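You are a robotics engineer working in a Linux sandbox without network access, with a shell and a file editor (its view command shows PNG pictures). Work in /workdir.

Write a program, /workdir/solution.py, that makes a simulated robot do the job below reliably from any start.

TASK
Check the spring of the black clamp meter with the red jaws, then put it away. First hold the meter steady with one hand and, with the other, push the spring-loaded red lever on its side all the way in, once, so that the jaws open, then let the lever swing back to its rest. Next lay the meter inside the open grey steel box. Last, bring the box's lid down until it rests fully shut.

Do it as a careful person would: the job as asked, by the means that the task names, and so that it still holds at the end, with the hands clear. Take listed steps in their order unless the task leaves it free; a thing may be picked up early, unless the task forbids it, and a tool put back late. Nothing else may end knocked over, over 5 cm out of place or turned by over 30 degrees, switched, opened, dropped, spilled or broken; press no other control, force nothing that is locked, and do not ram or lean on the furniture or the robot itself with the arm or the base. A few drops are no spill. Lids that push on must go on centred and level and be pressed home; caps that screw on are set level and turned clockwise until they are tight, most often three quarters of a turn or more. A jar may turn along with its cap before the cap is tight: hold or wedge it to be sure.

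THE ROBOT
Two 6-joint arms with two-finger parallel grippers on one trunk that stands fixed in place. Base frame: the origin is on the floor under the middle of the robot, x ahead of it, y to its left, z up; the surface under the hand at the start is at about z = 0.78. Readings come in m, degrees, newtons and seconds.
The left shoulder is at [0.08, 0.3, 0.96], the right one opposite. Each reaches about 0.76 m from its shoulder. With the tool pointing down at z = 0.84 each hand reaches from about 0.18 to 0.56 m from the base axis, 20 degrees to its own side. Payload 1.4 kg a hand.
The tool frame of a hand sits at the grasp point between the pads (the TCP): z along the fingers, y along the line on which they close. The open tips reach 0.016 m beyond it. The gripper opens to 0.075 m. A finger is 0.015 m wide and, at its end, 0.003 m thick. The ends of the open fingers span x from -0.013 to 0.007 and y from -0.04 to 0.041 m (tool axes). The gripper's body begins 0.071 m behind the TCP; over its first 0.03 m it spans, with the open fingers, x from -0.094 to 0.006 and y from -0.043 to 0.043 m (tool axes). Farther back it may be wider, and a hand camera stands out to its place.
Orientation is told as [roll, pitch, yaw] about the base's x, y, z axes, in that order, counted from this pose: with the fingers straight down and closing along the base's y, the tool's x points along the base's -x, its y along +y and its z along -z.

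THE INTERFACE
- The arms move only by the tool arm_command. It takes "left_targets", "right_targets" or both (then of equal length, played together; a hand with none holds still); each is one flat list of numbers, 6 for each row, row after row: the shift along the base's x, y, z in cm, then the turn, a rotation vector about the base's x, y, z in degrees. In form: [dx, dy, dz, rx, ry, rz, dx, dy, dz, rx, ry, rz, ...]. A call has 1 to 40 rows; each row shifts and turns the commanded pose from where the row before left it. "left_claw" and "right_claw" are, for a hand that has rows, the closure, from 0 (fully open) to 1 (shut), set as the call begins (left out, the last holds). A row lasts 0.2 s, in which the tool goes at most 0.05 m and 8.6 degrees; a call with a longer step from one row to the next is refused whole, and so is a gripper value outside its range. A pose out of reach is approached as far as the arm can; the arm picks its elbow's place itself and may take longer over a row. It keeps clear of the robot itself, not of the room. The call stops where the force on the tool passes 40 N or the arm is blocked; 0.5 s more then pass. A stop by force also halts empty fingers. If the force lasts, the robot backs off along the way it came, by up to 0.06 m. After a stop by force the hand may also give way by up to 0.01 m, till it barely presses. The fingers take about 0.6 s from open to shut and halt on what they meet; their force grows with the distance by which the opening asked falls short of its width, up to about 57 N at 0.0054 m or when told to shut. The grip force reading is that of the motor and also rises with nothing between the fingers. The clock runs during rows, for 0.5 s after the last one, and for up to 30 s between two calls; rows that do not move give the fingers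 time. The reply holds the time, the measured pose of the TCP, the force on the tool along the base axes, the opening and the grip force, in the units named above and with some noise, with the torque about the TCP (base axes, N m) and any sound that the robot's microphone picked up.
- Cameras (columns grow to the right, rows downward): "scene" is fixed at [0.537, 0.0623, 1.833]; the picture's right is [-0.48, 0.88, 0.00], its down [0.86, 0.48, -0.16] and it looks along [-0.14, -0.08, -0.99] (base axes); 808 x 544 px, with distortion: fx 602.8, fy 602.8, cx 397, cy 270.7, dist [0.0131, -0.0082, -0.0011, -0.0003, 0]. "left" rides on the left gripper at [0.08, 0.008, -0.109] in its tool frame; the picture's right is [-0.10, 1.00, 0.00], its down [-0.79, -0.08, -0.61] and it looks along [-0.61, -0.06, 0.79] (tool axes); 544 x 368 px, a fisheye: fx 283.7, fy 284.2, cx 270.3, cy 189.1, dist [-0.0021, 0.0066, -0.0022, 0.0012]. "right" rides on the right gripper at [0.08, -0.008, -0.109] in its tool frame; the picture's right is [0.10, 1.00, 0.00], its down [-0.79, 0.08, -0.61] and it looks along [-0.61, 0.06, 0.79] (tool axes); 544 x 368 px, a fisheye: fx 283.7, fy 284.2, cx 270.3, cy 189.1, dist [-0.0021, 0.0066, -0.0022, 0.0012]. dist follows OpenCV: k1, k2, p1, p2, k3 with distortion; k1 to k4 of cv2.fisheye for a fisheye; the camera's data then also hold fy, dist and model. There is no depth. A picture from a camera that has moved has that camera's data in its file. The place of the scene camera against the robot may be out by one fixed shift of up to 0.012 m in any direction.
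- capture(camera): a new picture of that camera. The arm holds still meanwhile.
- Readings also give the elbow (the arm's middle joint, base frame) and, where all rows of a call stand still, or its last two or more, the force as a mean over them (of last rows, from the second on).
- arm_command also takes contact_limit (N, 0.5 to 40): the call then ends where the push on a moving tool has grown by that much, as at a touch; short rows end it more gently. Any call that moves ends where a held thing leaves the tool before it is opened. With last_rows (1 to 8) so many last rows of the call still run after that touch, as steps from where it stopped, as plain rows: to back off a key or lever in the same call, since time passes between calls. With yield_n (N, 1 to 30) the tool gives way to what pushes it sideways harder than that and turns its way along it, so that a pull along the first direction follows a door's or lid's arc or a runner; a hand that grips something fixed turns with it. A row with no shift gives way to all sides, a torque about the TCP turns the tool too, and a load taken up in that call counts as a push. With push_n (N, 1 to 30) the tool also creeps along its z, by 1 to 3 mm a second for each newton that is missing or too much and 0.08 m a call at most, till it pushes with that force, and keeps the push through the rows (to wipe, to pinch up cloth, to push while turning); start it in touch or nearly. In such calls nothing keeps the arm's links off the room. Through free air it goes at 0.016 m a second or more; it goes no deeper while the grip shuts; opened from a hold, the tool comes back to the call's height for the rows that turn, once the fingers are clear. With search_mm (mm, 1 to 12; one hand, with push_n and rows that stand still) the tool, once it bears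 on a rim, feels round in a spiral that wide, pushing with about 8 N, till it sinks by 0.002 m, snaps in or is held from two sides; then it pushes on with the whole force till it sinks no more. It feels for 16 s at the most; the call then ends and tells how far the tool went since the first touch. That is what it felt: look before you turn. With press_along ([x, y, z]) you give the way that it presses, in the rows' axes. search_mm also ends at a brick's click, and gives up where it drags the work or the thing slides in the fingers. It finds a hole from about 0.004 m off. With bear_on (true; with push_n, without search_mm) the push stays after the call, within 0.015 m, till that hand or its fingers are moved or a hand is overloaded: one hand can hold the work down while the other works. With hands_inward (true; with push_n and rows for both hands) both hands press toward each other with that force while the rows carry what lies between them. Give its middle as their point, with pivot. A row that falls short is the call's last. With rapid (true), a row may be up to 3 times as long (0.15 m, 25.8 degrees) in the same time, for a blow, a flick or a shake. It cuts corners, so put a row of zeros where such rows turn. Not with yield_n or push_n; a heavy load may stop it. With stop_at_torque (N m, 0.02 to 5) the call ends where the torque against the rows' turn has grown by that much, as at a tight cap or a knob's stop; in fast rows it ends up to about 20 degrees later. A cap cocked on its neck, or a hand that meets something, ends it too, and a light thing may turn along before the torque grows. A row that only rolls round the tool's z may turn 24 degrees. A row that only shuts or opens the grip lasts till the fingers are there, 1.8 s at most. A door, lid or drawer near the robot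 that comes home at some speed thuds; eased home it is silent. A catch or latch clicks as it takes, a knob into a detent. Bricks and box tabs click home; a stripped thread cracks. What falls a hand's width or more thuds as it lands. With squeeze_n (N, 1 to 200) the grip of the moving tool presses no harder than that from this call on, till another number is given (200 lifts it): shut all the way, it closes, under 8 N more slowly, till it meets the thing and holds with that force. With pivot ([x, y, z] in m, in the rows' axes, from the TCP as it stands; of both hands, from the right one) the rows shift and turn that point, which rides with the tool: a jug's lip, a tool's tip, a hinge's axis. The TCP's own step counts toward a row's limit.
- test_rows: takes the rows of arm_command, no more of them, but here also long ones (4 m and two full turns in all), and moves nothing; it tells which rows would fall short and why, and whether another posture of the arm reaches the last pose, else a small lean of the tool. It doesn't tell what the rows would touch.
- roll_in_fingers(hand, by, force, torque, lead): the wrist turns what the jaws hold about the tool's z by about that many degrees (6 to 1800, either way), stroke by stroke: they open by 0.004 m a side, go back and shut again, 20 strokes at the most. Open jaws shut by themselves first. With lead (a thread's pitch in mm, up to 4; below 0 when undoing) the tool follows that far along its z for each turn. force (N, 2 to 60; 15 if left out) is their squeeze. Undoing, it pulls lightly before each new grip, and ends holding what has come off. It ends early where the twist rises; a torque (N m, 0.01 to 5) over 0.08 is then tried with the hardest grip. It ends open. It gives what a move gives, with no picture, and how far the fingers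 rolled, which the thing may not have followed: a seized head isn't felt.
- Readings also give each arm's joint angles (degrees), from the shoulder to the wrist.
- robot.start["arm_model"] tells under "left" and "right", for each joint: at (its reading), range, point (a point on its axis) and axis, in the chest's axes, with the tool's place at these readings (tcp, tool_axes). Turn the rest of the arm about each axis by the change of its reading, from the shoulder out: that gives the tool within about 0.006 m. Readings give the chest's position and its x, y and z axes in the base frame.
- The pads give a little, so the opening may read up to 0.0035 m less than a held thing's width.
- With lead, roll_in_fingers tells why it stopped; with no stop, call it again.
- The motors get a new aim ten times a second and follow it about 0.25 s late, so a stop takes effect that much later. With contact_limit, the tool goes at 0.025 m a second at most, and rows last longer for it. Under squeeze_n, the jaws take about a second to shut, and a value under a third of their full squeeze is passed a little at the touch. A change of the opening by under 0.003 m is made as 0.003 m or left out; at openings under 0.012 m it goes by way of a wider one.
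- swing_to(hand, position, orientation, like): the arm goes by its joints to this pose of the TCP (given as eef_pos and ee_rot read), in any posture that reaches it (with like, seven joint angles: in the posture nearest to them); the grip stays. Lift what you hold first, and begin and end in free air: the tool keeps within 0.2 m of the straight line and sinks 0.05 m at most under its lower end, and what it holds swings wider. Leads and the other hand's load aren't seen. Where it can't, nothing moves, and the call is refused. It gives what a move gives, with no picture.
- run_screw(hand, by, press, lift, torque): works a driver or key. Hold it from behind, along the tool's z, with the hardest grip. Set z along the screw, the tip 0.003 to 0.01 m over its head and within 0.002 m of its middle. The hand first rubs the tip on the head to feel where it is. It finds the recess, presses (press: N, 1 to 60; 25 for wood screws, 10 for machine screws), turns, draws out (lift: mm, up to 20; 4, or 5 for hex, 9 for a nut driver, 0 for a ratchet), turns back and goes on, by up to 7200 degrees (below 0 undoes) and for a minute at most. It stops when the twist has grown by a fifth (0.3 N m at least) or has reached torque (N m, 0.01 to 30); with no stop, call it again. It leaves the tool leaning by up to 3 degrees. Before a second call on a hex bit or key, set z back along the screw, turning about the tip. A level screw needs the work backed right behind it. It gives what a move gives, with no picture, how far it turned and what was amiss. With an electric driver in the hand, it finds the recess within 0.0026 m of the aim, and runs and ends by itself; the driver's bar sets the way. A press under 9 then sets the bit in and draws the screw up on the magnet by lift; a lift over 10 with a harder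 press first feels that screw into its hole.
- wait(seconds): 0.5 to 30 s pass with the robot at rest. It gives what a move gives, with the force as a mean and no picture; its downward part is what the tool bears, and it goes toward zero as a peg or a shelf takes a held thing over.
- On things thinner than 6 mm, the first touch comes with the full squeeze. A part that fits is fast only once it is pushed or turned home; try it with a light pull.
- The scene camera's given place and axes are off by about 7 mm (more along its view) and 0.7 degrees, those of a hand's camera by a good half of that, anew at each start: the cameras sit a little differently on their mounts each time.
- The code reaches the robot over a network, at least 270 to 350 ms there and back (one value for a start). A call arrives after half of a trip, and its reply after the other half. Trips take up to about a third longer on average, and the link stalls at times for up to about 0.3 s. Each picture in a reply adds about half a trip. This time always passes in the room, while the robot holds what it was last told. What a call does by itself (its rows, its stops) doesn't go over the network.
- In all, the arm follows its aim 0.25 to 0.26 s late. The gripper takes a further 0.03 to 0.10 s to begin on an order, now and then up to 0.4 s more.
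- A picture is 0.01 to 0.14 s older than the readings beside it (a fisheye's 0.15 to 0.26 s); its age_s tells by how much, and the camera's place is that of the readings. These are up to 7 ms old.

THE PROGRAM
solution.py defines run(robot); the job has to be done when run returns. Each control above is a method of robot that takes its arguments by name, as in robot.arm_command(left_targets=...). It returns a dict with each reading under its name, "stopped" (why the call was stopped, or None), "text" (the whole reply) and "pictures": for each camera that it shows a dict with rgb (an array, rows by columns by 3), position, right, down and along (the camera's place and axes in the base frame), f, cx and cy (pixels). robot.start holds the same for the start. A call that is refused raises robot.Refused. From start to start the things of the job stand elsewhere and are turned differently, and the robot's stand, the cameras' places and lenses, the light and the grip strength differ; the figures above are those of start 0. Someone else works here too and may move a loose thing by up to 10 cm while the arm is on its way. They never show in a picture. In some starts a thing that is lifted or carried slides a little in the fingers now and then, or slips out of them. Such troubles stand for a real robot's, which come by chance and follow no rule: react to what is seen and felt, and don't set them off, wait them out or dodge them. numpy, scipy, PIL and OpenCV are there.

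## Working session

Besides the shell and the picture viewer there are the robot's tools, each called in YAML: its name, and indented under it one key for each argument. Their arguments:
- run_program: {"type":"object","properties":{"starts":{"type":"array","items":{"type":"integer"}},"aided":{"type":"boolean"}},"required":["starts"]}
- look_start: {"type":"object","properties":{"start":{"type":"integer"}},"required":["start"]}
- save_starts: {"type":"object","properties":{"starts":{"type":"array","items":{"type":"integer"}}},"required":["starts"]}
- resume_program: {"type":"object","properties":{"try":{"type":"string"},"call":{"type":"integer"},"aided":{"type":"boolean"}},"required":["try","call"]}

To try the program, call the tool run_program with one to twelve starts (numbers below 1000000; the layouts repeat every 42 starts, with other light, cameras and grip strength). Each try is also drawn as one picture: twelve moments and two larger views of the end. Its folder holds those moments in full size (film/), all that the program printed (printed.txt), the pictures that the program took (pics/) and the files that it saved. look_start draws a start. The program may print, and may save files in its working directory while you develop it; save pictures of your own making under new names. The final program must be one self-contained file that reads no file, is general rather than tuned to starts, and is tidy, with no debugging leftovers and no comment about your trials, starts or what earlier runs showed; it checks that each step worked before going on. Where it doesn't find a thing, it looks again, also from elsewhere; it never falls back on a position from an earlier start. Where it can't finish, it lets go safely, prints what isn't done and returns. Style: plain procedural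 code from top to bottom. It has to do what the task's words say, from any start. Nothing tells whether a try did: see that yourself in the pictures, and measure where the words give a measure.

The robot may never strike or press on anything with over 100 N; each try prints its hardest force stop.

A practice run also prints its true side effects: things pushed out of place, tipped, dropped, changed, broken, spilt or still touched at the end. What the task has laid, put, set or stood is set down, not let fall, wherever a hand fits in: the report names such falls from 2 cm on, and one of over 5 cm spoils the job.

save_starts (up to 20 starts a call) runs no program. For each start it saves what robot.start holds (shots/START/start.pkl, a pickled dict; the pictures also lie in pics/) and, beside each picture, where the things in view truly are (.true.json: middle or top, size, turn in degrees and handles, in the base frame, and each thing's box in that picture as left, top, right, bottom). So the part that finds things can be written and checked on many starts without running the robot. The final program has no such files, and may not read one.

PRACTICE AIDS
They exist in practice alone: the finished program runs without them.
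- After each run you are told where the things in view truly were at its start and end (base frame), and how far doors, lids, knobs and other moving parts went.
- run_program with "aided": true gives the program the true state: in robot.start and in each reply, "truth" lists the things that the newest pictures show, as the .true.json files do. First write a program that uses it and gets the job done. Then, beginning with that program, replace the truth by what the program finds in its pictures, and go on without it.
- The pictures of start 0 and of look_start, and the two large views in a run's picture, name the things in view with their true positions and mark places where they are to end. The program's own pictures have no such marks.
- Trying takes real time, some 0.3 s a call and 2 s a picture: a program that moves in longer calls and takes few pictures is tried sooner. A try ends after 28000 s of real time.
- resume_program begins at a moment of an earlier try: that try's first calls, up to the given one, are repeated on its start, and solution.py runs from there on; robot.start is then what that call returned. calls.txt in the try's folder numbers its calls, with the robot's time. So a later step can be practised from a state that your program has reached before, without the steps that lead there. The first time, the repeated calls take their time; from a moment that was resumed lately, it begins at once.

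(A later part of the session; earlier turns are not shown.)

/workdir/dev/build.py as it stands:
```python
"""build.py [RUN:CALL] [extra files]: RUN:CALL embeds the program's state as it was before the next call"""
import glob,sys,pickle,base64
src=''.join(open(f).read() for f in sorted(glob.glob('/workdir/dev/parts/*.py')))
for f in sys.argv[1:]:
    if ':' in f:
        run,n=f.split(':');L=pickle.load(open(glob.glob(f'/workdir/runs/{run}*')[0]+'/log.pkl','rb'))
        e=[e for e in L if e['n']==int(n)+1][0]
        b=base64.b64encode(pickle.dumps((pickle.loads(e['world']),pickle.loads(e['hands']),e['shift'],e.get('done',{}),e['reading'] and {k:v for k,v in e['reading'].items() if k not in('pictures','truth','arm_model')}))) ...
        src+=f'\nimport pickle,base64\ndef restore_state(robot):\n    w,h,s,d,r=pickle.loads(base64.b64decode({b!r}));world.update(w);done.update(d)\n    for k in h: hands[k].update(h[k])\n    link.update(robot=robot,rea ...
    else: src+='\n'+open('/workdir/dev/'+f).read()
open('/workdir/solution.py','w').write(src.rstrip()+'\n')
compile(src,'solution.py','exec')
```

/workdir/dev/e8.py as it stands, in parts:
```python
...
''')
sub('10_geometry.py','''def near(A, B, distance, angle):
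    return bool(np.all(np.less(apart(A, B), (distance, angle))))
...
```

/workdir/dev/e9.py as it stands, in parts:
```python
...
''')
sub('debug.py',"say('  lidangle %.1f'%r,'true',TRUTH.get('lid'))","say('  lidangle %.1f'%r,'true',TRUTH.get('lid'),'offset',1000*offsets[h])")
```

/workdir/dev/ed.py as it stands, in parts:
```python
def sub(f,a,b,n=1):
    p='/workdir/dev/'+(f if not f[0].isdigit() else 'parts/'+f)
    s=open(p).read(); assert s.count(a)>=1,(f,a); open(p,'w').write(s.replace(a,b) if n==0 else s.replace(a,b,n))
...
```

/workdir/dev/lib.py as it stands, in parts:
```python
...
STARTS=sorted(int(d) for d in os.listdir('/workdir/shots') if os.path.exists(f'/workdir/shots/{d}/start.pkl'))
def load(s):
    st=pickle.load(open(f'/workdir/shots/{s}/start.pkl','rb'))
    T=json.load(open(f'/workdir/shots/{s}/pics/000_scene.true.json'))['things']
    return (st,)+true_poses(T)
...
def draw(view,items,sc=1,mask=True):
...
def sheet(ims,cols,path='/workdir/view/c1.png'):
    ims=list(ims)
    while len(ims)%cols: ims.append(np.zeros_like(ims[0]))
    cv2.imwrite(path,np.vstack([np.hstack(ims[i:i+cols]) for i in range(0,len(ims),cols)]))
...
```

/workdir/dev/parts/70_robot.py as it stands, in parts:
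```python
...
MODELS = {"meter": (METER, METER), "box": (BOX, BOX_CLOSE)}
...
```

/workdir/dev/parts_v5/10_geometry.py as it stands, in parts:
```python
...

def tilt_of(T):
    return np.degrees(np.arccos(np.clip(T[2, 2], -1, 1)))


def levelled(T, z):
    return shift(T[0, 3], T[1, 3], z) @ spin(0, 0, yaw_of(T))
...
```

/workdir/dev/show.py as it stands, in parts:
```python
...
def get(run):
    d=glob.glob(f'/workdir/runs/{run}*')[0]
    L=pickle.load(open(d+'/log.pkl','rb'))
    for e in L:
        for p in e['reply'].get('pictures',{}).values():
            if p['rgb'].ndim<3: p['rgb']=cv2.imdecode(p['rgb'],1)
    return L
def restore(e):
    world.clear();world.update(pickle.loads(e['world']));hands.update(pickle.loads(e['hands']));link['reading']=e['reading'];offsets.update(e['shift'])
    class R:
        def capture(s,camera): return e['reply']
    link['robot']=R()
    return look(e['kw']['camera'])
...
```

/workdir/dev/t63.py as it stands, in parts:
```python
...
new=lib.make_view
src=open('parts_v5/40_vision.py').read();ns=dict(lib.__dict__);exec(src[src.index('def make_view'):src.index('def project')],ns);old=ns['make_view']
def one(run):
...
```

View /workdir/runs/058_start1104/film.png

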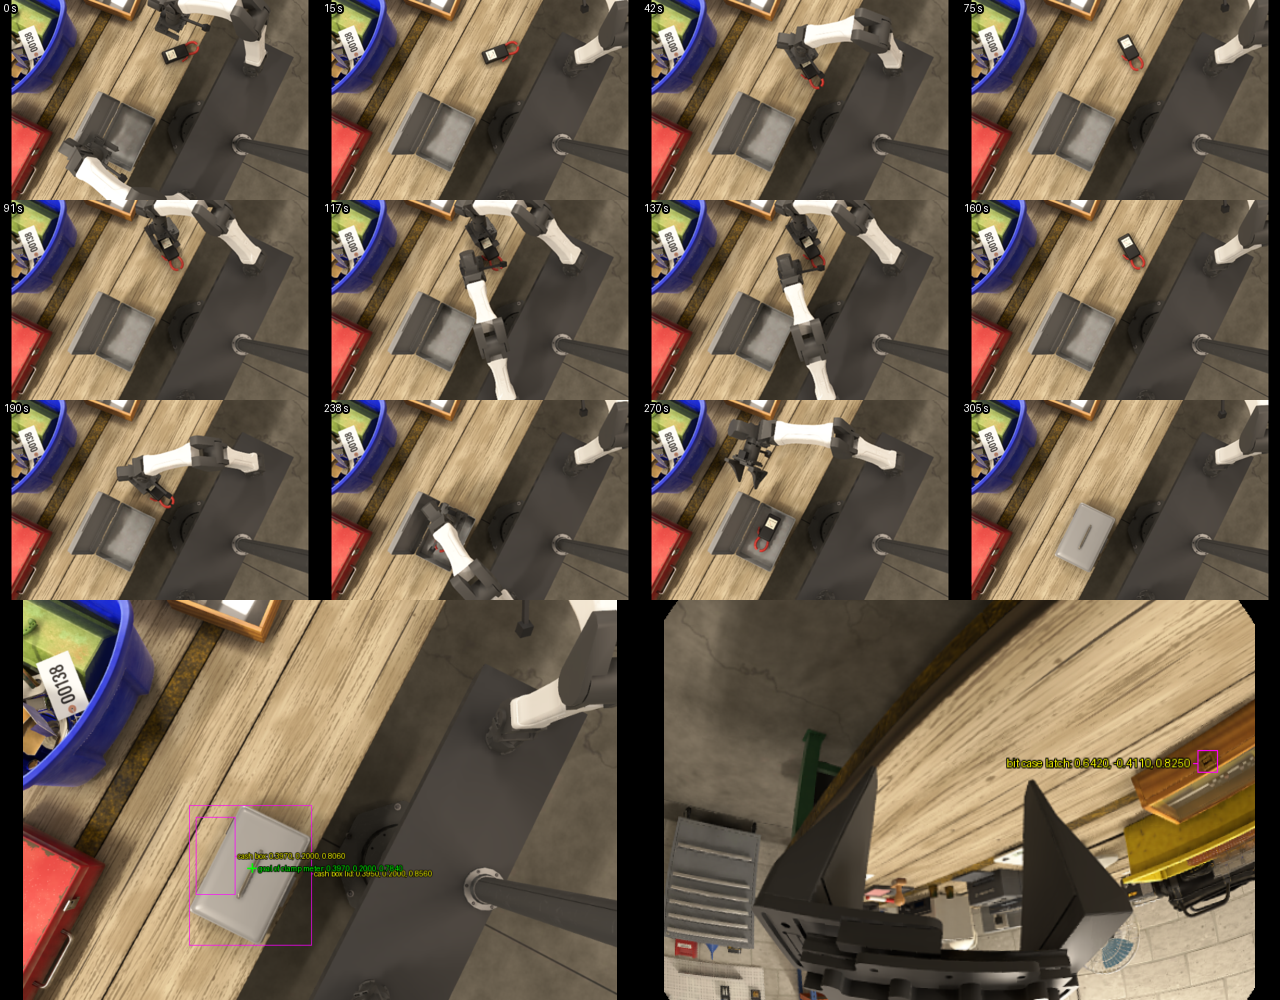

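```bash
cd /workdir/dev; cp -r parts parts_v6; python build.py; cd ..; wc -l solution.py; awk 'length>120' solution.py; python -m pyflakes solution.py 2>&1 | head; python - <<'E'
import re,ast,collections
s=open('/workdir/solution.py').read()
t=ast.parse(s)
names=collections.Counter(n.id for n in ast.walk(t) if isinstance(n,ast.Name) and isinstance(n.ctx,ast.Load))
top=[]
for n in t.body:
    if isinstance(n,(ast.FunctionDef,ast.ClassDef)): top.append(n.name)
    elif isinstance(n,ast.Assign):
        for x in ast.walk(n):
            if isinstance(x,ast.Name) and isinstance(x.ctx,ast.Store): top.append(x.id)
print([n for n in top if not names[n]])
for f in ast.walk(t):
    if isinstance(f,ast.FunctionDef):
        st={n.id for n in ast.walk(f) if isinstance(n,ast.Name) and isinstance(n.ctx,ast.Store)}|{a.arg for a in f.args.args}
        ld={n.id for n in ast.walk(f) if isinstance(n,ast.Name) and isinstance(n.ctx,ast.Load)}
        if st-ld-{'_'}: print(f.name,st-ld)
print(re.findall(r'open\(|truth|pickle|import \w+',s))
E
grep -n -i 'start\b\|trial\|run ' solution.py | head -40
```

```text
1599 solution.py
python3.13: No module named pyflakes
['tilt_of', '_', 'run']
['import re', 'import cv2', 'import numpy', 'import Rotation']
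485:    trials = np.random.default_rng(0).normal(0, 1.2, (3000, 7)) * [1, 1, 1, 1, 1, 1, 0]
486:    trials[0] = 0
490:        seen = inverse(view["camera"]) @ moved(guess, trials)[0]
496:    return max((fit(view, model, guess, trials[k], spans) for k in [0, *best]), key=lambda found: found["score"])
670:def way_out(hand, start, tool_balls, blocks, other_arm):
671:    """The end of the straight move from start that gains room fastest."""
674:    poses = shift(*np.moveaxis(ways[:, None] * np.linspace(0.1, 1, 10)[:, None], -1, 0)) @ start
696:def route(hand, start, goal, tool_balls, blocks, other_arm, loaded):
697:    """Poses of the tool on a free way from start to goal, or None. A loaded hand stays low and level if it can."""
712:    ends, chance, n = joints_for(hand, np.array([start, goal])), np.random.default_rng(0), 120
717:    vias[..., :3, 3] = start[:3, 3] + along * (goal[:3, 3] - start[:3, 3]) + detour
740:PUSH_START, PUSH_HOVER = shift(0.009, -0.028, 0), shift(0.009, -0.055, 0.05)
827:             for stage, gap in ((np.eye(4), 0), (PUSH_START, 0), (PUSH_HOVER, OPEN))], 0)
1438:        move(pusher, world["meter"] @ shift(0, 0, up) @ PUSH_START @ push)
1443:    move(pusher, world["meter"] @ PUSH_START @ push, within=0.006)
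1585:    link.update(robot=robot, reading=robot.start)
1588:        find_mount(hand, robot.start["pictures"][hand])
```

```bash
cd /workdir/dev; cat > e1.py <<'E'
from ed import *
t='''def tilt_of(T):
    return np.degrees(np.arccos(np.clip(T[2, 2], -1, 1)))


'''
sub('10_geometry.py',t,'')
sub('debug.py','LOG=[];',t+'LOG=[];')
sub('lib.py','def load(s):',t+'def load(s):')
sub('40_vision.py','trials','tosses',0)
E
python e1.py; python build.py debug.py
```

```text
(no output)
```

run_program:
  starts: [212,213,214,215,216,217,218,219,220,221,222,223]
  aided: true

```text
start 212: the program ran to its end; ended at 242 s after 122 calls; force stops 0; side effects: none; picture: runs/059_start212/film.png
truly, at the start (base frame, m): clamp meter middle [0.4, -0.275, 0.795], turned 75.0 degrees; clamp meter jaw lever middle [0.437, -0.237, 0.795], turned to -0.0 degrees (shut 0.0, open 24.0); cash box top [0.448, 0.069, 0.784], turned -11.0 degrees; cash box lid middle [0.473, 0.197, 0.914], turned to 105.0 degrees (shut 0.0, open 105.0); cash box middle [0.448, 0.069, 0.806], turned -11.0 degrees; inner red case latch middle [0.691, 0.426, 0.864], turned to 0.0 degrees (shut 0.0, open 110.0); bit case lid middle [0.764, -0.397, 0.835], turned to -0.0 degrees (shut 0.0, open 100.0); wooden bit case middle [0.76, -0.398, 0.804], turned -83.0 degrees
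truly, at the end (base frame, m): clamp meter middle [0.433, 0.074, 0.799], turned -11.0 degrees; cash box lid middle [0.447, 0.067, 0.856], turned to -0.0 degrees (shut 0.0, open 105.0); bit case latch middle [0.642, -0.411, 0.825], turned to -0.0 degrees (shut 0.0, open 100.0)
truly, parts that move: clamp meter jaw lever turns from 0 (shut) to 24 (open) degrees: -0 at the start, -0 to 24 on the way, -0 at the end; cash box lid turns from 0 (shut) to 105 (open) degrees: 105 at the start, -0 to 105 on the way, -0 at the end; inner red case latch turns from 0 (shut) to 110 (open) degrees: 0 at the start, 0 to 0 on the way, 0 at the end; bit case lid turns from 0 (shut) to 100 (open) degrees: -0 at the start, -0 to -0 on the way, -0 at the end; outer red case latch turns from 0 (shut) to 110 (open) degrees: 0 at the start, 0 to 0 on the way, 0 at the end; red case lid turns from 0 (shut) to 100 (open) degrees: -0 at the start, -0 to -0 on the way, -0 at the end; bit case latch turns from 0 (shut) to 100 (open) degrees: -0 at the start, -0 to -0 on the way, -0 at the end
Done: the spring is checked and the meter is shut in the box.

start 213: the program ran to its end; ended at 380 s after 194 calls; force stops 0; side effects: none; picture: runs/059_start213/film.png
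truly, at the start (base frame, m): clamp meter middle [0.543, -0.211, 0.795], turned -119.0 degrees; clamp meter jaw lever middle [0.498, -0.238, 0.795], turned to -0.0 degrees (shut 0.0, open 24.0); cash box top [0.533, 0.058, 0.784], turned -50.0 degrees; cash box lid middle [0.632, 0.142, 0.914], turned to 105.0 degrees (shut 0.0, open 105.0); cash box middle [0.533, 0.058, 0.806], turned -50.0 degrees; bit case latch middle [0.742, -0.411, 0.825], turned to -0.0 degrees (shut 0.0, open 100.0); inner red case latch middle [0.791, 0.426, 0.864], turned to 0.0 degrees (shut 0.0, open 110.0)
truly, at the end (base frame, m): clamp meter middle [0.538, 0.061, 0.799], turned -50.0 degrees; cash box lid middle [0.531, 0.057, 0.856], turned to -0.0 degrees (shut 0.0, open 105.0)
truly, parts that move: clamp meter jaw lever turns from 0 (shut) to 24 (open) degrees: -0 at the start, -0 to 23.7 on the way, -0 at the end; cash box lid turns from 0 (shut) to 105 (open) degrees: 105 at the start, -0 to 105 on the way, -0 at the end; bit case latch turns from 0 (shut) to 100 (open) degrees: -0 at the start, -0 to -0 on the way, -0 at the end; inner red case latch turns from 0 (shut) to 110 (open) degrees: 0 at the start, 0 to 0 on the way, 0 at the end; bit case lid turns from 0 (shut) to 100 (open) degrees: -0 at the start, -0 to -0 on the way, -0 at the end; carton end flap turns from -70 (shut) to 40 (open) degrees: -0.1 at the start, -0.1 to -0.1 on the way, -0.1 at the end; carton bottom flap turns from -100 (shut) to 30 (open) degrees: 0.1 at the start, 0.1 to 0.1 on the way, 0.1 at the end
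Setback: the meter is not where it was
Setback: the robot stopped (stopped in row 25 (right hand): the held thing left the tool; the commanded pose is now the measured one)
Setback: the robot stopped (stopped in row 6 (left hand): the held thing left the tool; the commanded pose is now the measured one)
Done: the spring is checked and the meter is shut in the box.

start 214: the program ran to its end; ended at 389 s after 103 calls; force stops 0; side effects: none; picture: runs/059_start214/film.png
truly, at the start (base frame, m): clamp meter middle [0.517, -0.142, 0.795], turned 139.0 degrees; clamp meter jaw lever middle [0.5, -0.092, 0.795], turned to -0.0 degrees (shut 0.0, open 24.0); cash box top [0.542, 0.118, 0.784], turned 166.0 degrees; cash box lid middle [0.51, -0.008, 0.914], turned to 105.0 degrees (shut 0.0, open 105.0); cash box middle [0.542, 0.118, 0.806], turned 166.0 degrees; bit case latch middle [0.642, -0.411, 0.825], turned to -0.0 degrees (shut 0.0, open 100.0); inner red case latch middle [0.691, 0.426, 0.864], turned to 0.0 degrees (shut 0.0, open 110.0); bit case lid middle [0.764, -0.397, 0.835], turned to -0.0 degrees (shut 0.0, open 100.0); wooden bit case middle [0.76, -0.398, 0.804], turned -83.0 degrees; grinding point middle [0.813, -0.28, 0.813], turned -84.0 degrees; grinding point middle [0.815, -0.298, 0.813], turned -83.0 degrees; grinding point middle [0.818, -0.316, 0.813], turned -83.0 degrees; grinding point middle [0.82, -0.334, 0.813], turned -83.0 degrees
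truly, at the end (base frame, m): clamp meter middle [0.522, -0.062, 0.795], turned 136.0 degrees; cash box top [0.542, 0.118, 0.784], turned 166.0 degrees; cash box lid middle [0.51, -0.008, 0.914], turned to 105.0 degrees (shut 0.0, open 105.0); bit case latch middle [0.642, -0.411, 0.825], turned to -0.0 degrees (shut 0.0, open 100.0)
truly, parts that move: clamp meter jaw lever turns from 0 (shut) to 24 (open) degrees: -0 at the start, -0 to -0 on the way, -0 at the end; cash box lid turns from 0 (shut) to 105 (open) degrees: 105 at the start, 105 to 105 on the way, 105 at the end; bit case latch turns from 0 (shut) to 100 (open) degrees: -0 at the start, -0 to -0 on the way, -0 at the end; inner red case latch turns from 0 (shut) to 110 (open) degrees: 0 at the start, 0 to 0 on the way, 0 at the end; bit case lid turns from 0 (shut) to 100 (open) degrees: -0 at the start, -0 to -0 on the way, -0 at the end; carton end flap turns from -70 (shut) to 40 (open) degrees: -0.1 at the start, -0.1 to -0.1 on the way, -0.1 at the end
Setback: the meter is not where it was
Setback: neither hand can take the meter
Setback: neither hand can take the meter
Setback: neither hand can take the meter
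Setback: neither hand can take the meter
Setback: neither hand can take the meter
Setback: neither hand can take the meter
Setback: neither hand can take the meter
Setback: neither hand can take the meter
Setback: neither hand can take the meter
Setback: neither hand can take the meter
Setback: neither hand can take the meter
Setback: neither hand can take the meter
Setback: neither hand can take the meter
Setback: neither hand can take the meter
Setback: neither hand can take the meter
Setback: neither hand can take the meter
Setback: neither hand can take the meter
Setback: neither hand can take the meter
Setback: neither hand can take the meter
Not done: pushing the lever all the way in; seeing the lever swing back; laying the meter in the box; shutting the lid

start 215: the program ran to its end; ended at 267 s after 130 calls; force stops 0; side effects: none; picture: runs/059_start215/film.png
truly, at the start (base frame, m): clamp meter middle [0.382, -0.101, 0.795], turned -9.0 degrees; clamp meter jaw lever middle [0.423, -0.134, 0.795], turned to -0.0 degrees (shut 0.0, open 24.0); cash box top [0.504, 0.213, 0.784], turned 59.0 degrees; cash box lid middle [0.392, 0.279, 0.914], turned to 105.0 degrees (shut 0.0, open 105.0); bit case latch middle [0.642, -0.361, 0.825], turned to -0.0 degrees (shut 0.0, open 100.0); cash box middle [0.504, 0.213, 0.806], turned 59.0 degrees; bit case lid middle [0.764, -0.347, 0.835], turned to -0.0 degrees (shut 0.0, open 100.0); wooden bit case middle [0.76, -0.348, 0.804], turned -83.0 degrees; inner red case latch middle [0.691, 0.476, 0.864], turned to 0.0 degrees (shut 0.0, open 110.0); grinding point middle [0.815, -0.248, 0.813], turned -83.0 degrees; grinding point middle [0.818, -0.266, 0.813], turned -83.0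 degrees; grinding point middle [0.813, -0.23, 0.813], turned -84.0 degrees; grinding point middle [0.82, -0.284, 0.813], turned -83.0 degrees; grinding point middle [0.824, -0.321, 0.813], turned -83.0 degrees; grinding point middle [0.826, -0.339, 0.813], turned -83.0 degrees; grinding point middle [0.828, -0.357, 0.813], turned -83.0 degrees
truly, at the end (base frame, m): clamp meter middle [0.506, 0.212, 0.799], turned -121.0 degrees; clamp meter jaw lever middle [0.46, 0.186, 0.799], turned to -0.0 degrees (shut 0.0, open 24.0); cash box top [0.504, 0.213, 0.784], turned 59.0 degrees; cash box lid middle [0.506, 0.212, 0.856], turned to -0.0 degrees (shut 0.0, open 105.0)
truly, parts that move: clamp meter jaw lever turns from 0 (shut) to 24 (open) degrees: -0 at the start, -0 to 24 on the way, -0 at the end; cash box lid turns from 0 (shut) to 105 (open) degrees: 105 at the start, -0 to 105 on the way, -0 at the end; bit case latch turns from 0 (shut) to 100 (open) degrees: -0 at the start, -0 to -0 on the way, -0 at the end; bit case lid turns from 0 (shut) to 100 (open) degrees: -0 at the start, -0 to -0 on the way, -0 at the end; inner red case latch turns from 0 (shut) to 110 (open) degrees: 0 at the start, 0 to 0 on the way, 0 at the end
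Done: the spring is checked and the meter is shut in the box.

start 216: the program ran to its end; ended at 313 s after 151 calls; force stops 0; side effects: none; picture: runs/059_start216/film.png
truly, at the start (base frame, m): clamp meter middle [0.504, -0.084, 0.795], turned 116.0 degrees; clamp meter jaw lever middle [0.508, -0.031, 0.795], turned to -0.0 degrees (shut 0.0, open 24.0); cash box top [0.409, 0.216, 0.784], turned -34.0 degrees; cash box lid middle [0.482, 0.324, 0.914], turned to 105.0 degrees (shut 0.0, open 105.0); cash box middle [0.409, 0.216, 0.806], turned -34.0 degrees; bit case latch middle [0.642, -0.361, 0.825], turned to -0.0 degrees (shut 0.0, open 100.0); bit case lid middle [0.764, -0.347, 0.835], turned to -0.0 degrees (shut 0.0, open 100.0); wooden bit case middle [0.76, -0.348, 0.804], turned -83.0 degrees; grinding point middle [0.815, -0.248, 0.813], turned -83.0 degrees; grinding point middle [0.818, -0.266, 0.813], turned -83.0 degrees; grinding point middle [0.813, -0.23, 0.813], turned -84.0 degrees; grinding point middle [0.82, -0.284, 0.813], turned -83.0 degrees; grinding point middle [0.824, -0.321, 0.813], turned -83.0 degrees; inner red case latch middle [0.691, 0.476, 0.864], turned to 0.0 degrees (shut 0.0, open 110.0); grinding point middle [0.826, -0.339, 0.813], turned -83.0 degrees; grinding point middle [0.828, -0.357, 0.813], turned -83.0 degrees
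truly, at the end (base frame, m): clamp meter middle [0.407, 0.217, 0.799], turned 146.0 degrees; clamp meter jaw lever middle [0.384, 0.264, 0.799], turned to -0.0 degrees (shut 0.0, open 24.0); cash box lid middle [0.408, 0.215, 0.856], turned to -0.0 degrees (shut 0.0, open 105.0); cash box middle [0.409, 0.216, 0.806], turned -34.0 degrees
truly, parts that move: clamp meter jaw lever turns from 0 (shut) to 24 (open) degrees: -0 at the start, -0 to 24 on the way, -0 at the end; cash box lid turns from 0 (shut) to 105 (open) degrees: 105 at the start, -0 to 105 on the way, -0 at the end; bit case latch turns from 0 (shut) to 100 (open) degrees: -0 at the start, -0 to -0 on the way, -0 at the end; bit case lid turns from 0 (shut) to 100 (open) degrees: -0 at the start, -0 to -0 on the way, -0 at the end; inner red case latch turns from 0 (shut) to 110 (open) degrees: 0 at the start, 0 to 0 on the way, 0 at the end; carton end flap turns from -70 (shut) to 40 (open) degrees: -0.1 at the start, -0.1 to -0.1 on the way, -0.1 at the end; carton bottom flap turns from -100 (shut) to 30 (open) degrees: 0.1 at the start, 0.1 to 0.1 on the way, 0.1 at the end
Setback: the meter is not where it was expected
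Setback: the robot stopped (stopped in row 7 (right hand): the held thing left the tool; the commanded pose is now the measured one)
Setback: the robot stopped (stopped in row 17 (right hand): the held thing left the tool; the commanded pose is now the measured one)
Done: the spring is checked and the meter is shut in the box.

start 217: the program ran to its end; ended at 94 s after 43 calls; force stops 0; side effects: none; picture: runs/059_start217/film.png
truly, at the start (base frame, m): clamp meter middle [0.453, -0.177, 0.795], turned -176.0 degrees; clamp meter jaw lever middle [0.406, -0.154, 0.795], turned to -0.0 degrees (shut 0.0, open 24.0); cash box top [0.534, 0.022, 0.784], turned -69.0 degrees; cash box lid middle [0.656, 0.068, 0.914], turned to 105.0 degrees (shut 0.0, open 105.0); bit case latch middle [0.642, -0.461, 0.825], turned to -0.0 degrees (shut 0.0, open 100.0); inner red case latch middle [0.691, 0.376, 0.864], turned to 0.0 degrees (shut 0.0, open 110.0); cash box middle [0.534, 0.022, 0.806], turned -69.0 degrees; bit case lid middle [0.764, -0.447, 0.835], turned to -0.0 degrees (shut 0.0, open 100.0); wooden bit case middle [0.76, -0.448, 0.804], turned -83.0 degrees; grinding point middle [0.813, -0.33, 0.813], turned -84.0 degrees; grinding point middle [0.815, -0.348, 0.813], turned -83.0 degrees; grinding point middle [0.818, -0.366, 0.813], turned -83.0 degrees; grinding point middle [0.82, -0.384, 0.813], turned -83.0 degrees; grinding point middle [0.824, -0.421, 0.813], turned -83.0 degrees; outer red case latch middle [0.686, 0.635, 0.864], turned to 0.0 degrees (shut 0.0, open 110.0); grinding point middle [0.826, -0.439, 0.813], turned -83.0 degrees
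truly, at the end (base frame, m): clamp meter middle [0.453, -0.177, 0.795], turned -176.0 degrees; clamp meter jaw lever middle [0.406, -0.154, 0.795], turned to -0.0 degrees (shut 0.0, open 24.0); cash box top [0.534, 0.022, 0.784], turned -69.0 degrees; cash box lid middle [0.656, 0.068, 0.914], turned to 105.0 degrees (shut 0.0, open 105.0); bit case latch middle [0.642, -0.461, 0.825], turned to -0.0 degrees (shut 0.0, open 100.0)
truly, parts that move: clamp meter jaw lever turns from 0 (shut) to 24 (open) degrees: -0 at the start, -0 to -0 on the way, -0 at the end; cash box lid turns from 0 (shut) to 105 (open) degrees: 105 at the start, 105 to 105 on the way, 105 at the end; bit case latch turns from 0 (shut) to 100 (open) degrees: -0 at the start, -0 to -0 on the way, -0 at the end; inner red case latch turns from 0 (shut) to 110 (open) degrees: 0 at the start, 0 to 0 on the way, 0 at the end; bit case lid turns from 0 (shut) to 100 (open) degrees: -0 at the start, -0 to -0 on the way, -0 at the end; outer red case latch turns from 0 (shut) to 110 (open) degrees: 0 at the start, 0 to 0 on the way, 0 at the end
Setback: neither hand can take the meter
Setback: neither hand can take the meter
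Setback: neither hand can take the meter
Setback: neither hand can take the meter
Setback: neither hand can take the meter
Setback: neither hand can take the meter
Setback: neither hand can take the meter
Setback: neither hand can take the meter
Setback: neither hand can take the meter
Setback: neither hand can take the meter
Setback: neither hand can take the meter
Setback: neither hand can take the meter
Setback: neither hand can take the meter
Setback: neither hand can take the meter
Setback: neither hand can take the meter
Setback: neither hand can take the meter
Setback: neither hand can take the meter
Setback: neither hand can take the meter
Setback: neither hand can take the meter
Setback: neither hand can take the meter
Not done: pushing the lever all the way in; seeing the lever swing back; laying the meter in the box; shutting the lid

start 218: the program ran to its end; ended at 307 s after 156 calls; force stops 0; side effects: none; picture: runs/059_start218/film.png
truly, at the start (base frame, m): clamp meter middle [0.493, -0.23, 0.795], turned 11.0 degrees; clamp meter jaw lever middle [0.543, -0.247, 0.795], turned to -0.0 degrees (shut 0.0, open 24.0); cash box top [0.533, 0.132, 0.784], turned 122.0 degrees; cash box lid middle [0.423, 0.062, 0.914], turned to 105.0 degrees (shut 0.0, open 105.0); cash box middle [0.533, 0.132, 0.806], turned 122.0 degrees; bit case latch middle [0.692, -0.461, 0.825], turned to -0.0 degrees (shut 0.0, open 100.0); bit case lid middle [0.814, -0.447, 0.835], turned to -0.0 degrees (shut 0.0, open 100.0)
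truly, at the end (base frame, m): clamp meter middle [0.534, 0.135, 0.799], turned -57.0 degrees; cash box lid middle [0.535, 0.134, 0.856], turned to -0.0 degrees (shut 0.0, open 105.0)
truly, parts that move: clamp meter jaw lever turns from 0 (shut) to 24 (open) degrees: -0 at the start, -0 to 24 on the way, -0 at the end; cash box lid turns from 0 (shut) to 105 (open) degrees: 105 at the start, -0 to 105 on the way, -0 at the end; bit case latch turns from 0 (shut) to 100 (open) degrees: -0 at the start, -0 to -0 on the way, -0 at the end; bit case lid turns from 0 (shut) to 100 (open) degrees: -0 at the start, -0 to -0 on the way, -0 at the end; carton bottom flap turns from -100 (shut) to 30 (open) degrees: 0.1 at the start, 0.1 to 0.1 on the way, 0.1 at the end; carton end flap turns from -70 (shut) to 40 (open) degrees: -0.1 at the start, -0.1 to -0.1 on the way, -0.1 at the end; carton top flap turns from -60 (shut) to 65 (open) degrees: 0 at the start, 0 to 0 on the way, 0 at the end; inner red case latch turns from 0 (shut) to 110 (open) degrees: 0 at the start, 0 to 0 on the way, 0 at the end
Setback: the meter is not where it was expected
Done: the spring is checked and the meter is shut in the box.

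start 219: the program ran to its end; ended at 282 s after 133 calls; force stops 0; side effects: none; picture: runs/059_start219/film.png
truly, at the start (base frame, m): clamp meter middle [0.456, -0.132, 0.795], turned 92.0 degrees; clamp meter jaw lever middle [0.48, -0.085, 0.795], turned to -0.0 degrees (shut 0.0, open 24.0); cash box top [0.488, 0.172, 0.784], turned 78.0 degrees; cash box lid middle [0.361, 0.2, 0.914], turned to 105.0 degrees (shut 0.0, open 105.0); cash box middle [0.488, 0.172, 0.806], turned 78.0 degrees; bit case latch middle [0.692, -0.261, 0.825], turned to -0.0 degrees (shut 0.0, open 100.0); inner red case latch middle [0.741, 0.576, 0.864], turned to 0.0 degrees (shut 0.0, open 110.0); tag string middle [0.873, 0.227, 0.978]; bit case lid middle [0.814, -0.247, 0.835], turned to -0.0 degrees (shut 0.0, open 100.0); carton end flap middle [0.893, 0.267, 1.03], turned to -0.1 degrees (shut -70.0, open 40.0); wooden bit case middle [0.81, -0.248, 0.804], turned -83.0 degrees; carton bottom flap middle [0.911, 0.298, 0.989], turned to 0.1 degrees (shut -100.0, open 30.0); drain extension tube middle [0.937, 0.201, 0.868], turned -90.0 degrees; sink drain middle [0.947, 0.286, 0.832], turned -90.0 degrees
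truly, at the end (base frame, m): clamp meter middle [0.491, 0.174, 0.799], turned -102.0 degrees; clamp meter jaw lever middle [0.455, 0.135, 0.799], turned to -0.0 degrees (shut 0.0, open 24.0); cash box lid middle [0.49, 0.171, 0.856], turned to -0.0 degrees (shut 0.0, open 105.0)
truly, parts that move: clamp meter jaw lever turns from 0 (shut) to 24 (open) degrees: -0 at the start, -0 to 24 on the way, -0 at the end; cash box lid turns from 0 (shut) to 105 (open) degrees: 105 at the start, -0 to 105 on the way, -0 at the end; bit case latch turns from 0 (shut) to 100 (open) degrees: -0 at the start, -0 to -0 on the way, -0 at the end; inner red case latch turns from 0 (shut) to 110 (open) degrees: 0 at the start, 0 to 0 on the way, 0 at the end; bit case lid turns from 0 (shut) to 100 (open) degrees: -0 at the start, -0 to -0 on the way, -0 at the end; carton end flap turns from -70 (shut) to 40 (open) degrees: -0.1 at the start, -0.1 to -0.1 on the way, -0.1 at the end; carton bottom flap turns from -100 (shut) to 30 (open) degrees: 0.1 at the start, 0.1 to 0.1 on the way, 0.1 at the end
Setback: the meter is not where it was expected
Done: the spring is checked and the meter is shut in the box.

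start 220: the program ran to its end; ended at 349 s after 170 calls; force stops 0; side effects: none; picture: runs/059_start220/film.png
truly, at the start (base frame, m): clamp meter middle [0.436, -0.093, 0.795], turned 135.0 degrees; clamp meter jaw lever middle [0.422, -0.042, 0.795], turned to -0.0 degrees (shut 0.0, open 24.0); cash box top [0.394, 0.249, 0.784], turned -91.0 degrees; cash box lid middle [0.524, 0.247, 0.914], turned to 105.0 degrees (shut 0.0, open 105.0); cash box middle [0.394, 0.249, 0.806], turned -91.0 degrees; bit case latch middle [0.642, -0.411, 0.825], turned to -0.0 degrees (shut 0.0, open 100.0); inner red case latch middle [0.691, 0.426, 0.864], turned to 0.0 degrees (shut 0.0, open 110.0); bit case lid middle [0.764, -0.397, 0.835], turned to -0.0 degrees (shut 0.0, open 100.0); wooden bit case middle [0.76, -0.398, 0.804], turned -83.0 degrees; grinding point middle [0.826, -0.389, 0.813], turned -83.0 degrees; grinding point middle [0.828, -0.407, 0.813], turned -83.0 degrees
truly, at the end (base frame, m): clamp meter middle [0.397, 0.238, 0.799], turned 89.0 degrees; clamp meter jaw lever middle [0.424, 0.284, 0.799], turned to -0.0 degrees (shut 0.0, open 24.0); cash box top [0.394, 0.249, 0.784], turned -91.0 degrees; cash box lid middle [0.392, 0.249, 0.856], turned to -0.0 degrees (shut 0.0, open 105.0); cash box middle [0.394, 0.249, 0.806], turned -91.0 degrees; bit case latch middle [0.642, -0.411, 0.825], turned to -0.0 degrees (shut 0.0, open 100.0)
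truly, parts that move: clamp meter jaw lever turns from 0 (shut) to 24 (open) degrees: -0 at the start, -0 to 24 on the way, -0 at the end; cash box lid turns from 0 (shut) to 105 (open) degrees: 105 at the start, -0 to 105 on the way, -0 at the end; bit case latch turns from 0 (shut) to 100 (open) degrees: -0 at the start, -0 to -0 on the way, -0 at the end; inner red case latch turns from 0 (shut) to 110 (open) degrees: 0 at the start, 0 to 0 on the way, 0 at the end; bit case lid turns from 0 (shut) to 100 (open) degrees: -0 at the start, -0 to -0 on the way, -0 at the end; carton end flap turns from -70 (shut) to 40 (open) degrees: -0.1 at the start, -0.1 to -0.1 on the way, -0.1 at the end; carton bottom flap turns from -100 (shut) to 30 (open) degrees: 0.1 at the start, 0.1 to 0.1 on the way, 0.1 at the end; carton top flap turns from -60 (shut) to 65 (open) degrees: 0 at the start, 0 to 0 on the way, 0 at the end
Setback: the meter is not where it was
Setback: the robot stopped (stopped in row 7 (left hand): the held thing left the tool; the commanded pose is now the measured one)
Done: the spring is checked and the meter is shut in the box.

start 221: the program ran to its end; ended at 234 s after 115 calls; force stops 0; side effects: none; picture: runs/059_start221/film.png
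truly, at the start (base frame, m): clamp meter middle [0.373, -0.166, 0.795], turned 60.0 degrees; clamp meter jaw lever middle [0.419, -0.139, 0.795], turned to -0.0 degrees (shut 0.0, open 24.0); cash box top [0.41, 0.076, 0.784], turned -101.0 degrees; cash box lid middle [0.538, 0.051, 0.914], turned to 105.0 degrees (shut 0.0, open 105.0); cash box middle [0.41, 0.076, 0.806], turned -101.0 degrees; bit case latch middle [0.642, -0.461, 0.825], turned to -0.0 degrees (shut 0.0, open 100.0); inner red case latch middle [0.691, 0.376, 0.864], turned to 0.0 degrees (shut 0.0, open 110.0); bit case lid middle [0.764, -0.447, 0.835], turned to -0.0 degrees (shut 0.0, open 100.0); wooden bit case middle [0.76, -0.448, 0.804], turned -83.0 degrees; grinding point middle [0.813, -0.33, 0.813], turned -84.0 degrees; grinding point middle [0.815, -0.348, 0.813], turned -83.0 degrees; grinding point middle [0.818, -0.366, 0.813], turned -83.0 degrees; grinding point middle [0.82, -0.384, 0.813], turned -83.0 degrees; grinding point middle [0.824, -0.421, 0.813], turned -83.0 degrees; grinding point middle [0.826, -0.439, 0.813], turned -83.0 degrees; outer red case latch middle [0.686, 0.635, 0.864], turned to 0.0 degrees (shut 0.0, open 110.0)
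truly, at the end (base frame, m): clamp meter middle [0.411, 0.075, 0.799], turned 81.0 degrees; clamp meter jaw lever middle [0.444, 0.116, 0.799], turned to -0.0 degrees (shut 0.0, open 24.0); cash box top [0.414, 0.079, 0.784], turned -99.0 degrees; cash box lid middle [0.411, 0.079, 0.856], turned to -0.0 degrees (shut 0.0, open 105.0); bit case latch middle [0.642, -0.461, 0.825], turned to -0.0 degrees (shut 0.0, open 100.0)
truly, parts that move: clamp meter jaw lever turns from 0 (shut) to 24 (open) degrees: -0 at the start, -0 to 24 on the way, -0 at the end; cash box lid turns from 0 (shut) to 105 (open) degrees: 105 at the start, -0 to 105 on the way, -0 at the end; bit case latch turns from 0 (shut) to 100 (open) degrees: -0 at the start, -0 to -0 on the way, -0 at the end; inner red case latch turns from 0 (shut) to 110 (open) degrees: 0 at the start, 0 to 0 on the way, 0 at the end; bit case lid turns from 0 (shut) to 100 (open) degrees: -0 at the start, -0 to -0 on the way, -0 at the end; outer red case latch turns from 0 (shut) to 110 (open) degrees: 0 at the start, 0 to 0 on the way, 0 at the end; carton end flap turns from -70 (shut) to 40 (open) degrees: -0.1 at the start, -0.1 to -0.1 on the way, -0.1 at the end; carton bottom flap turns from -100 (shut) to 30 (open) degrees: 0.1 at the start, 0.1 to 0.1 on the way, 0.1 at the end
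Done: the spring is checked and the meter is shut in the box.

start 222: the program ran to its end; ended at 389 s after 193 calls; force stops 0; side effects: none; picture: runs/059_start222/film.png
truly, at the start (base frame, m): clamp meter middle [0.362, -0.252, 0.795], turned -131.0 degrees; clamp meter jaw lever middle [0.312, -0.27, 0.795], turned to -0.0 degrees (shut 0.0, open 24.0); cash box top [0.397, 0.2, 0.784], turned -88.0 degrees; cash box lid middle [0.527, 0.204, 0.914], turned to 105.0 degrees (shut 0.0, open 105.0); cash box middle [0.397, 0.2, 0.806], turned -88.0 degrees; bit case latch middle [0.642, -0.411, 0.825], turned to -0.0 degrees (shut 0.0, open 100.0); inner red case latch middle [0.691, 0.426, 0.864], turned to 0.0 degrees (shut 0.0, open 110.0); bit case lid middle [0.764, -0.397, 0.835], turned to -0.0 degrees (shut 0.0, open 100.0); wooden bit case middle [0.76, -0.398, 0.804], turned -83.0 degrees; grinding point middle [0.813, -0.28, 0.813], turned -84.0 degrees; grinding point middle [0.815, -0.298, 0.813], turned -83.0 degrees; grinding point middle [0.818, -0.316, 0.813], turned -83.0 degrees; grinding point middle [0.82, -0.334, 0.813], turned -83.0 degrees; grinding point middle [0.824, -0.371, 0.813], turned -83.0 degrees; grinding point middle [0.826, -0.389, 0.813], turned -83.0 degrees; grinding point middle [0.828, -0.407, 0.813], turned -83.0 degrees
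truly, at the end (base frame, m): clamp meter middle [0.397, 0.204, 0.799], turned 82.0 degrees; clamp meter jaw lever middle [0.43, 0.246, 0.799], turned to -0.0 degrees (shut 0.0, open 24.0); cash box top [0.397, 0.2, 0.784], turned -88.0 degrees; cash box lid middle [0.395, 0.2, 0.856], turned to -0.0 degrees (shut 0.0, open 105.0); cash box middle [0.397, 0.2, 0.806], turned -88.0 degrees; bit case latch middle [0.642, -0.411, 0.825], turned to -0.0 degrees (shut 0.0, open 100.0)
truly, parts that move: clamp meter jaw lever turns from 0 (shut) to 24 (open) degrees: -0 at the start, -0 to 23.9 on the way, -0 at the end; cash box lid turns from 0 (shut) to 105 (open) degrees: 105 at the start, -0 to 105 on the way, -0 at the end; bit case latch turns from 0 (shut) to 100 (open) degrees: -0 at the start, -0 to -0 on the way, -0 at the end; inner red case latch turns from 0 (shut) to 110 (open) degrees: 0 at the start, 0 to 0 on the way, 0 at the end; bit case lid turns from 0 (shut) to 100 (open) degrees: -0 at the start, -0 to -0 on the way, -0 at the end; carton end flap turns from -70 (shut) to 40 (open) degrees: -0.1 at the start, -0.1 to -0.1 on the way, -0.1 at the end
Setback: the meter is not between the fingers
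Setback: the robot stopped (stopped in row 5 (left hand): the held thing left the tool; the commanded pose is now the measured one)
Setback: the robot stopped (stopped in row 6 (left hand): the held thing left the tool; the commanded pose is now the measured one)
Done: the spring is checked and the meter is shut in the box.

start 223: the program ran to its end; ended at 273 s after 131 calls; force stops 0; side effects: none; picture: runs/059_start223/film.png
truly, at the start (base frame, m): clamp meter middle [0.517, -0.232, 0.795], turned 43.0 degrees; clamp meter jaw lever middle [0.569, -0.22, 0.795], turned to -0.0 degrees (shut 0.0, open 24.0); cash box top [0.476, 0.066, 0.784], turned -151.0 degrees; cash box lid middle [0.539, -0.048, 0.914], turned to 105.0 degrees (shut 0.0, open 105.0); cash box middle [0.476, 0.066, 0.806], turned -151.0 degrees; inner red case latch middle [0.691, 0.376, 0.864], turned to 0.0 degrees (shut 0.0, open 110.0); bit case lid middle [0.764, -0.447, 0.835], turned to -0.0 degrees (shut 0.0, open 100.0); wooden bit case middle [0.76, -0.448, 0.804], turned -83.0 degrees; grinding point middle [0.813, -0.33, 0.813], turned -84.0 degrees; grinding point middle [0.815, -0.348, 0.813], turned -83.0 degrees; grinding point middle [0.818, -0.366, 0.813], turned -83.0 degrees; grinding point middle [0.82, -0.384, 0.813], turned -83.0 degrees; grinding point middle [0.824, -0.421, 0.813], turned -83.0 degrees; outer red case latch middle [0.686, 0.635, 0.864], turned to 0.0 degrees (shut 0.0, open 110.0); grinding point middle [0.826, -0.439, 0.813], turned -83.0 degrees
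truly, at the end (base frame, m): clamp meter middle [0.476, 0.068, 0.799], turned 29.0 degrees; clamp meter jaw lever middle [0.529, 0.067, 0.799], turned to -0.0 degrees (shut 0.0, open 24.0); cash box top [0.476, 0.066, 0.784], turned -151.0 degrees; cash box lid middle [0.475, 0.068, 0.856], turned to -0.0 degrees (shut 0.0, open 105.0); bit case latch middle [0.642, -0.461, 0.825], turned to -0.0 degrees (shut 0.0, open 100.0)
truly, parts that move: clamp meter jaw lever turns from 0 (shut) to 24 (open) degrees: -0 at the start, -0 to 24 on the way, -0 at the end; cash box lid turns from 0 (shut) to 105 (open) degrees: 105 at the start, -0 to 105 on the way, -0 at the end; inner red case latch turns from 0 (shut) to 110 (open) degrees: 0 at the start, 0 to 0 on the way, 0 at the end; bit case lid turns from 0 (shut) to 100 (open) degrees: -0 at the start, -0 to -0 on the way, -0 at the end; outer red case latch turns from 0 (shut) to 110 (open) degrees: 0 at the start, 0 to 0 on the way, 0 at the end; bit case latch turns from 0 (shut) to 100 (open) degrees: -0 at the start, -0 to -0 on the way, -0 at the end; left blue parts box latch turns from 0 (shut) to 100 (open) degrees: -0 at the start, -0 to -0 on the way, -0 at the end; carton end flap turns from -70 (shut) to 40 (open) degrees: -0.1 at the start, -0.1 to -0.1 on the way, -0.1 at the end
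Setback: the meter is not where it was
Done: the spring is checked and the meter is shut in the box.
```

```bash
cd /workdir/dev; head -30 ../runs/059_start217/trace.txt | cut -c1-170; echo; head -50 ../runs/059_start214/trace.txt | cut -c1-170; python - <<'E'
from show import *
ims=[]
for s,ns in ((217,(1,4,5)),(214,(4,5,16,17))):
    L=get('059_start%d'%s)
    C=[e for e in L if e['name']=='capture' and e['kw']['camera']=='scene']
    for e in ((C[1],C[2]) if s==217 else (C[-2],C[-1])):
        v=restore(e);items=[]
        for name in ('meter','box'):
            F=[f for f in e.get('fits',[]) if f[0]==name]
            if F:
                f=max(F,key=lambda f:f[2]['score'])[2];items.append((MODELS[name][0],f['pose'],f['angle'],(0,255,255)))
        ims.append(draw(v,items,1,False))
sheet(ims,2)
E
```

```text
1 cap scene lever -0.0 lid 105.0 M (453 -177 795 y-176) 0 B (534 22 780 y-69) 0
  fit 1 meter 0.79/209 a-0.0 mv44 n6
  fit 1 box 0.86/232 a105.0 mv80 n6
  survey missing [] edge 0.300 (451 -162 795 y-176) (528 33 780 y-69)
2 t7 l 17  [238.1 553.2 947.8] F [3.  3.6 0.7] gap 75.0 
3 t12 r 17  [ 237.7 -552.9  946.3] F [ 2.4 -1.9  1.2] gap 75.0 
4 cap scene lever -0.0 lid 105.0 M (453 -177 795 y-176) 0 B (534 22 780 y-69) 0
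  fit 4 box 0.84/232 a105.0 mv76 n1
  survey missing [] edge 0.300 (451 -162 795 y-176) (529 33 780 y-69)
5 cap scene lever -0.0 lid 105.0 M (453 -177 795 y-176) 0 B (534 22 780 y-69) 0
  fit 5 meter 0.82/209 a-0.0 mv48 n1
  survey missing [] edge 0.300 (451 -162 795 y-176) (529 33 780 y-69)
== NONE
  !! next_move neither hand can take the meter
6 cap scene lever -0.0 lid 105.0 M (453 -177 795 y-176) 0 B (534 22 780 y-69) 0
  fit 6 box 0.84/232 a105.0 mv76 n1
  survey missing [] edge 0.300 (451 -162 795 y-176) (528 33 780 y-69)
7 cap scene lever -0.0 lid 105.0 M (453 -177 795 y-176) 0 B (534 22 780 y-69) 0
  fit 7 meter 0.82/209 a-0.0 mv48 n1
  survey missing [] edge 0.300 (451 -162 795 y-176) (528 33 780 y-69)
== NONE
  !! next_move neither hand can take the meter
8 cap scene lever -0.0 lid 105.0 M (453 -177 795 y-176) 0 B (534 22 780 y-69) 0
  fit 8 box 0.85/232 a105.0 mv79 n1
  survey missing [] edge 0.300 (451 -162 795 y-176) (528 33 780 y-69)
9 cap scene lever -0.0 lid 105.0 M (453 -177 795 y-176) 0 B (534 22 780 y-69) 0
  fit 9 meter 0.81/209 a-0.0 mv48 n1
  survey missing [] edge 0.300 (451 -162 795 y-176) (528 33 780 y-69)
== NONE
  !! next_move neither hand can take the meter

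1 cap scene lever -0.0 lid 105.0 M (517 -142 795 y139) 0 B (542 118 780 y166) 0
  fit 1 meter 0.96/217 a-0.0 mv67 n6
  fit 1 box 0.77/223 a105.0 mv73 n6
  survey missing [] edge 0.296 (513 -133 795 y139) (535 128 780 y166)
2 t7 l 17  [236.1 553.6 946.5] F [1.8 0.7 0.8] gap 75.1 
3 t12 r 17  [ 237.6 -552.9  946. ] F [ 2.  -1.5  1.1] gap 75.1 
4 cap scene lever -0.0 lid 105.0 M (517 -142 795 y139) 0 B (542 118 780 y166) 0
  fit 4 box 0.81/232 a105.0 mv73 n1
  survey missing [] edge 0.296 (513 -133 795 y139) (534 128 780 y166)
5 cap scene lever -0.0 lid 105.0 M (517 -142 795 y139) 0 B (542 118 780 y166) 0
  fit 5 meter 0.97/217 a-0.0 mv69 n1
  survey missing [] edge 0.296 (513 -133 795 y139) (534 128 780 y166)
== carry right g0 roll0 to (476 -175 795 y105) from (513 -133 795 y139)
6 t22 r 20  [ 544.9 -157.9  864.6] F [-8.3 -4.1 -0.8] gap 75.1 
7 cap right lever -0.0 lid 105.0 M (522 -62 795 y136) 0 B (542 118 780 y166) 0
  !! spot the meter is not where it was
  fit 7 meter 0.97/101 a-0.0 mv7 n7
  !! next_move the meter is not where it was
8 t29 r 20  [ 236.7 -553.7  943.5] F [-2.1  5.6 -3.1] gap 75.1 
9 cap scene lever -0.0 lid 105.0 M (522 -62 795 y136) 0 B (542 118 780 y166) 0
  fit 9 box 0.78/232 a105.0 mv64 n1
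  survey missing [] edge 0.296 (513 -133 795 y139) (534 128 780 y166)
10 cap scene lever -0.0 lid 105.0 M (522 -62 795 y136) 0 B (542 118 780 y166) 0
  fit 10 meter 0.16/122 a0.0 mv11 n7
  survey missing ['meter'] edge 0.296 (513 -133 795 y139) (534 128 780 y166)
11 t36 r 20  [ 463.6 -152.4  940.4] F [-7.  -1.7 -2.6] gap 75.1 
12 cap right lever -0.0 lid 105.0 M (522 -62 795 y136) 0 B (542 118 780 y166) 0
  fit 12 meter 0.96/202 a-0.0 mv53 n7
  survey missing [] edge 0.296 (522 -54 795 y136) (534 128 780 y166)
13 t44 r 23  [ 237.4 -556.8  947.6] F [-0.5  1.6 -0.9] gap 75.1 
== NONE
  !! next_move neither hand can take the meter
14 cap scene lever -0.0 lid 105.0 M (522 -62 795 y136) 0 B (542 118 780 y166) 0
  fit 14 box 0.78/232 a105.0 mv64 n1
  survey missing [] edge 0.296 (522 -54 795 y136) (534 128 780 y166)
15 cap scene lever -0.0 lid 105.0 M (522 -62 795 y136) 0 B (542 118 780 y166) 0
  fit 15 meter 0.32/216 a0.0 mv0 n7
  survey missing ['meter'] edge 0.296 (522 -54 795 y136) (534 128 780 y166)
16 t56 r 27  [ 412.9 -142.3 1010.3] F [-4.5 -2.1 -2.7] gap 75.1 
17 cap right lever -0.0 lid 105.0 M (522 -62 795 y136) 0 B (542 118 780 y166) 0
  fit 17 meter 0.98/214 a-0.0 mv57 n1
  survey missing [] edge 0.296 (522 -50 795 y137) (534 128 780 y166)
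18 t63 r 26  [ 239.4 -554.4  946.8] F [-1.4  3.9 -0.3] gap 75.1 
== NONE
  !! next_move neither hand can take the meter
19 cap scene lever -0.0 lid 105.0 M (522 -62 795 y136) 0 B (542 118 780 y166) 0
  fit 19 box 0.78/232 a105.0 mv64 n1
  survey missing [] edge 0.296 (522 -50 795 y137) (535 128 780 y166)
20 cap scene lever -0.0 lid 105.0 M (522 -62 795 y136) 0 B (542 118 780 y166) 0
  fit 20 meter 0.32/216 a0.0 mv0 n7
```

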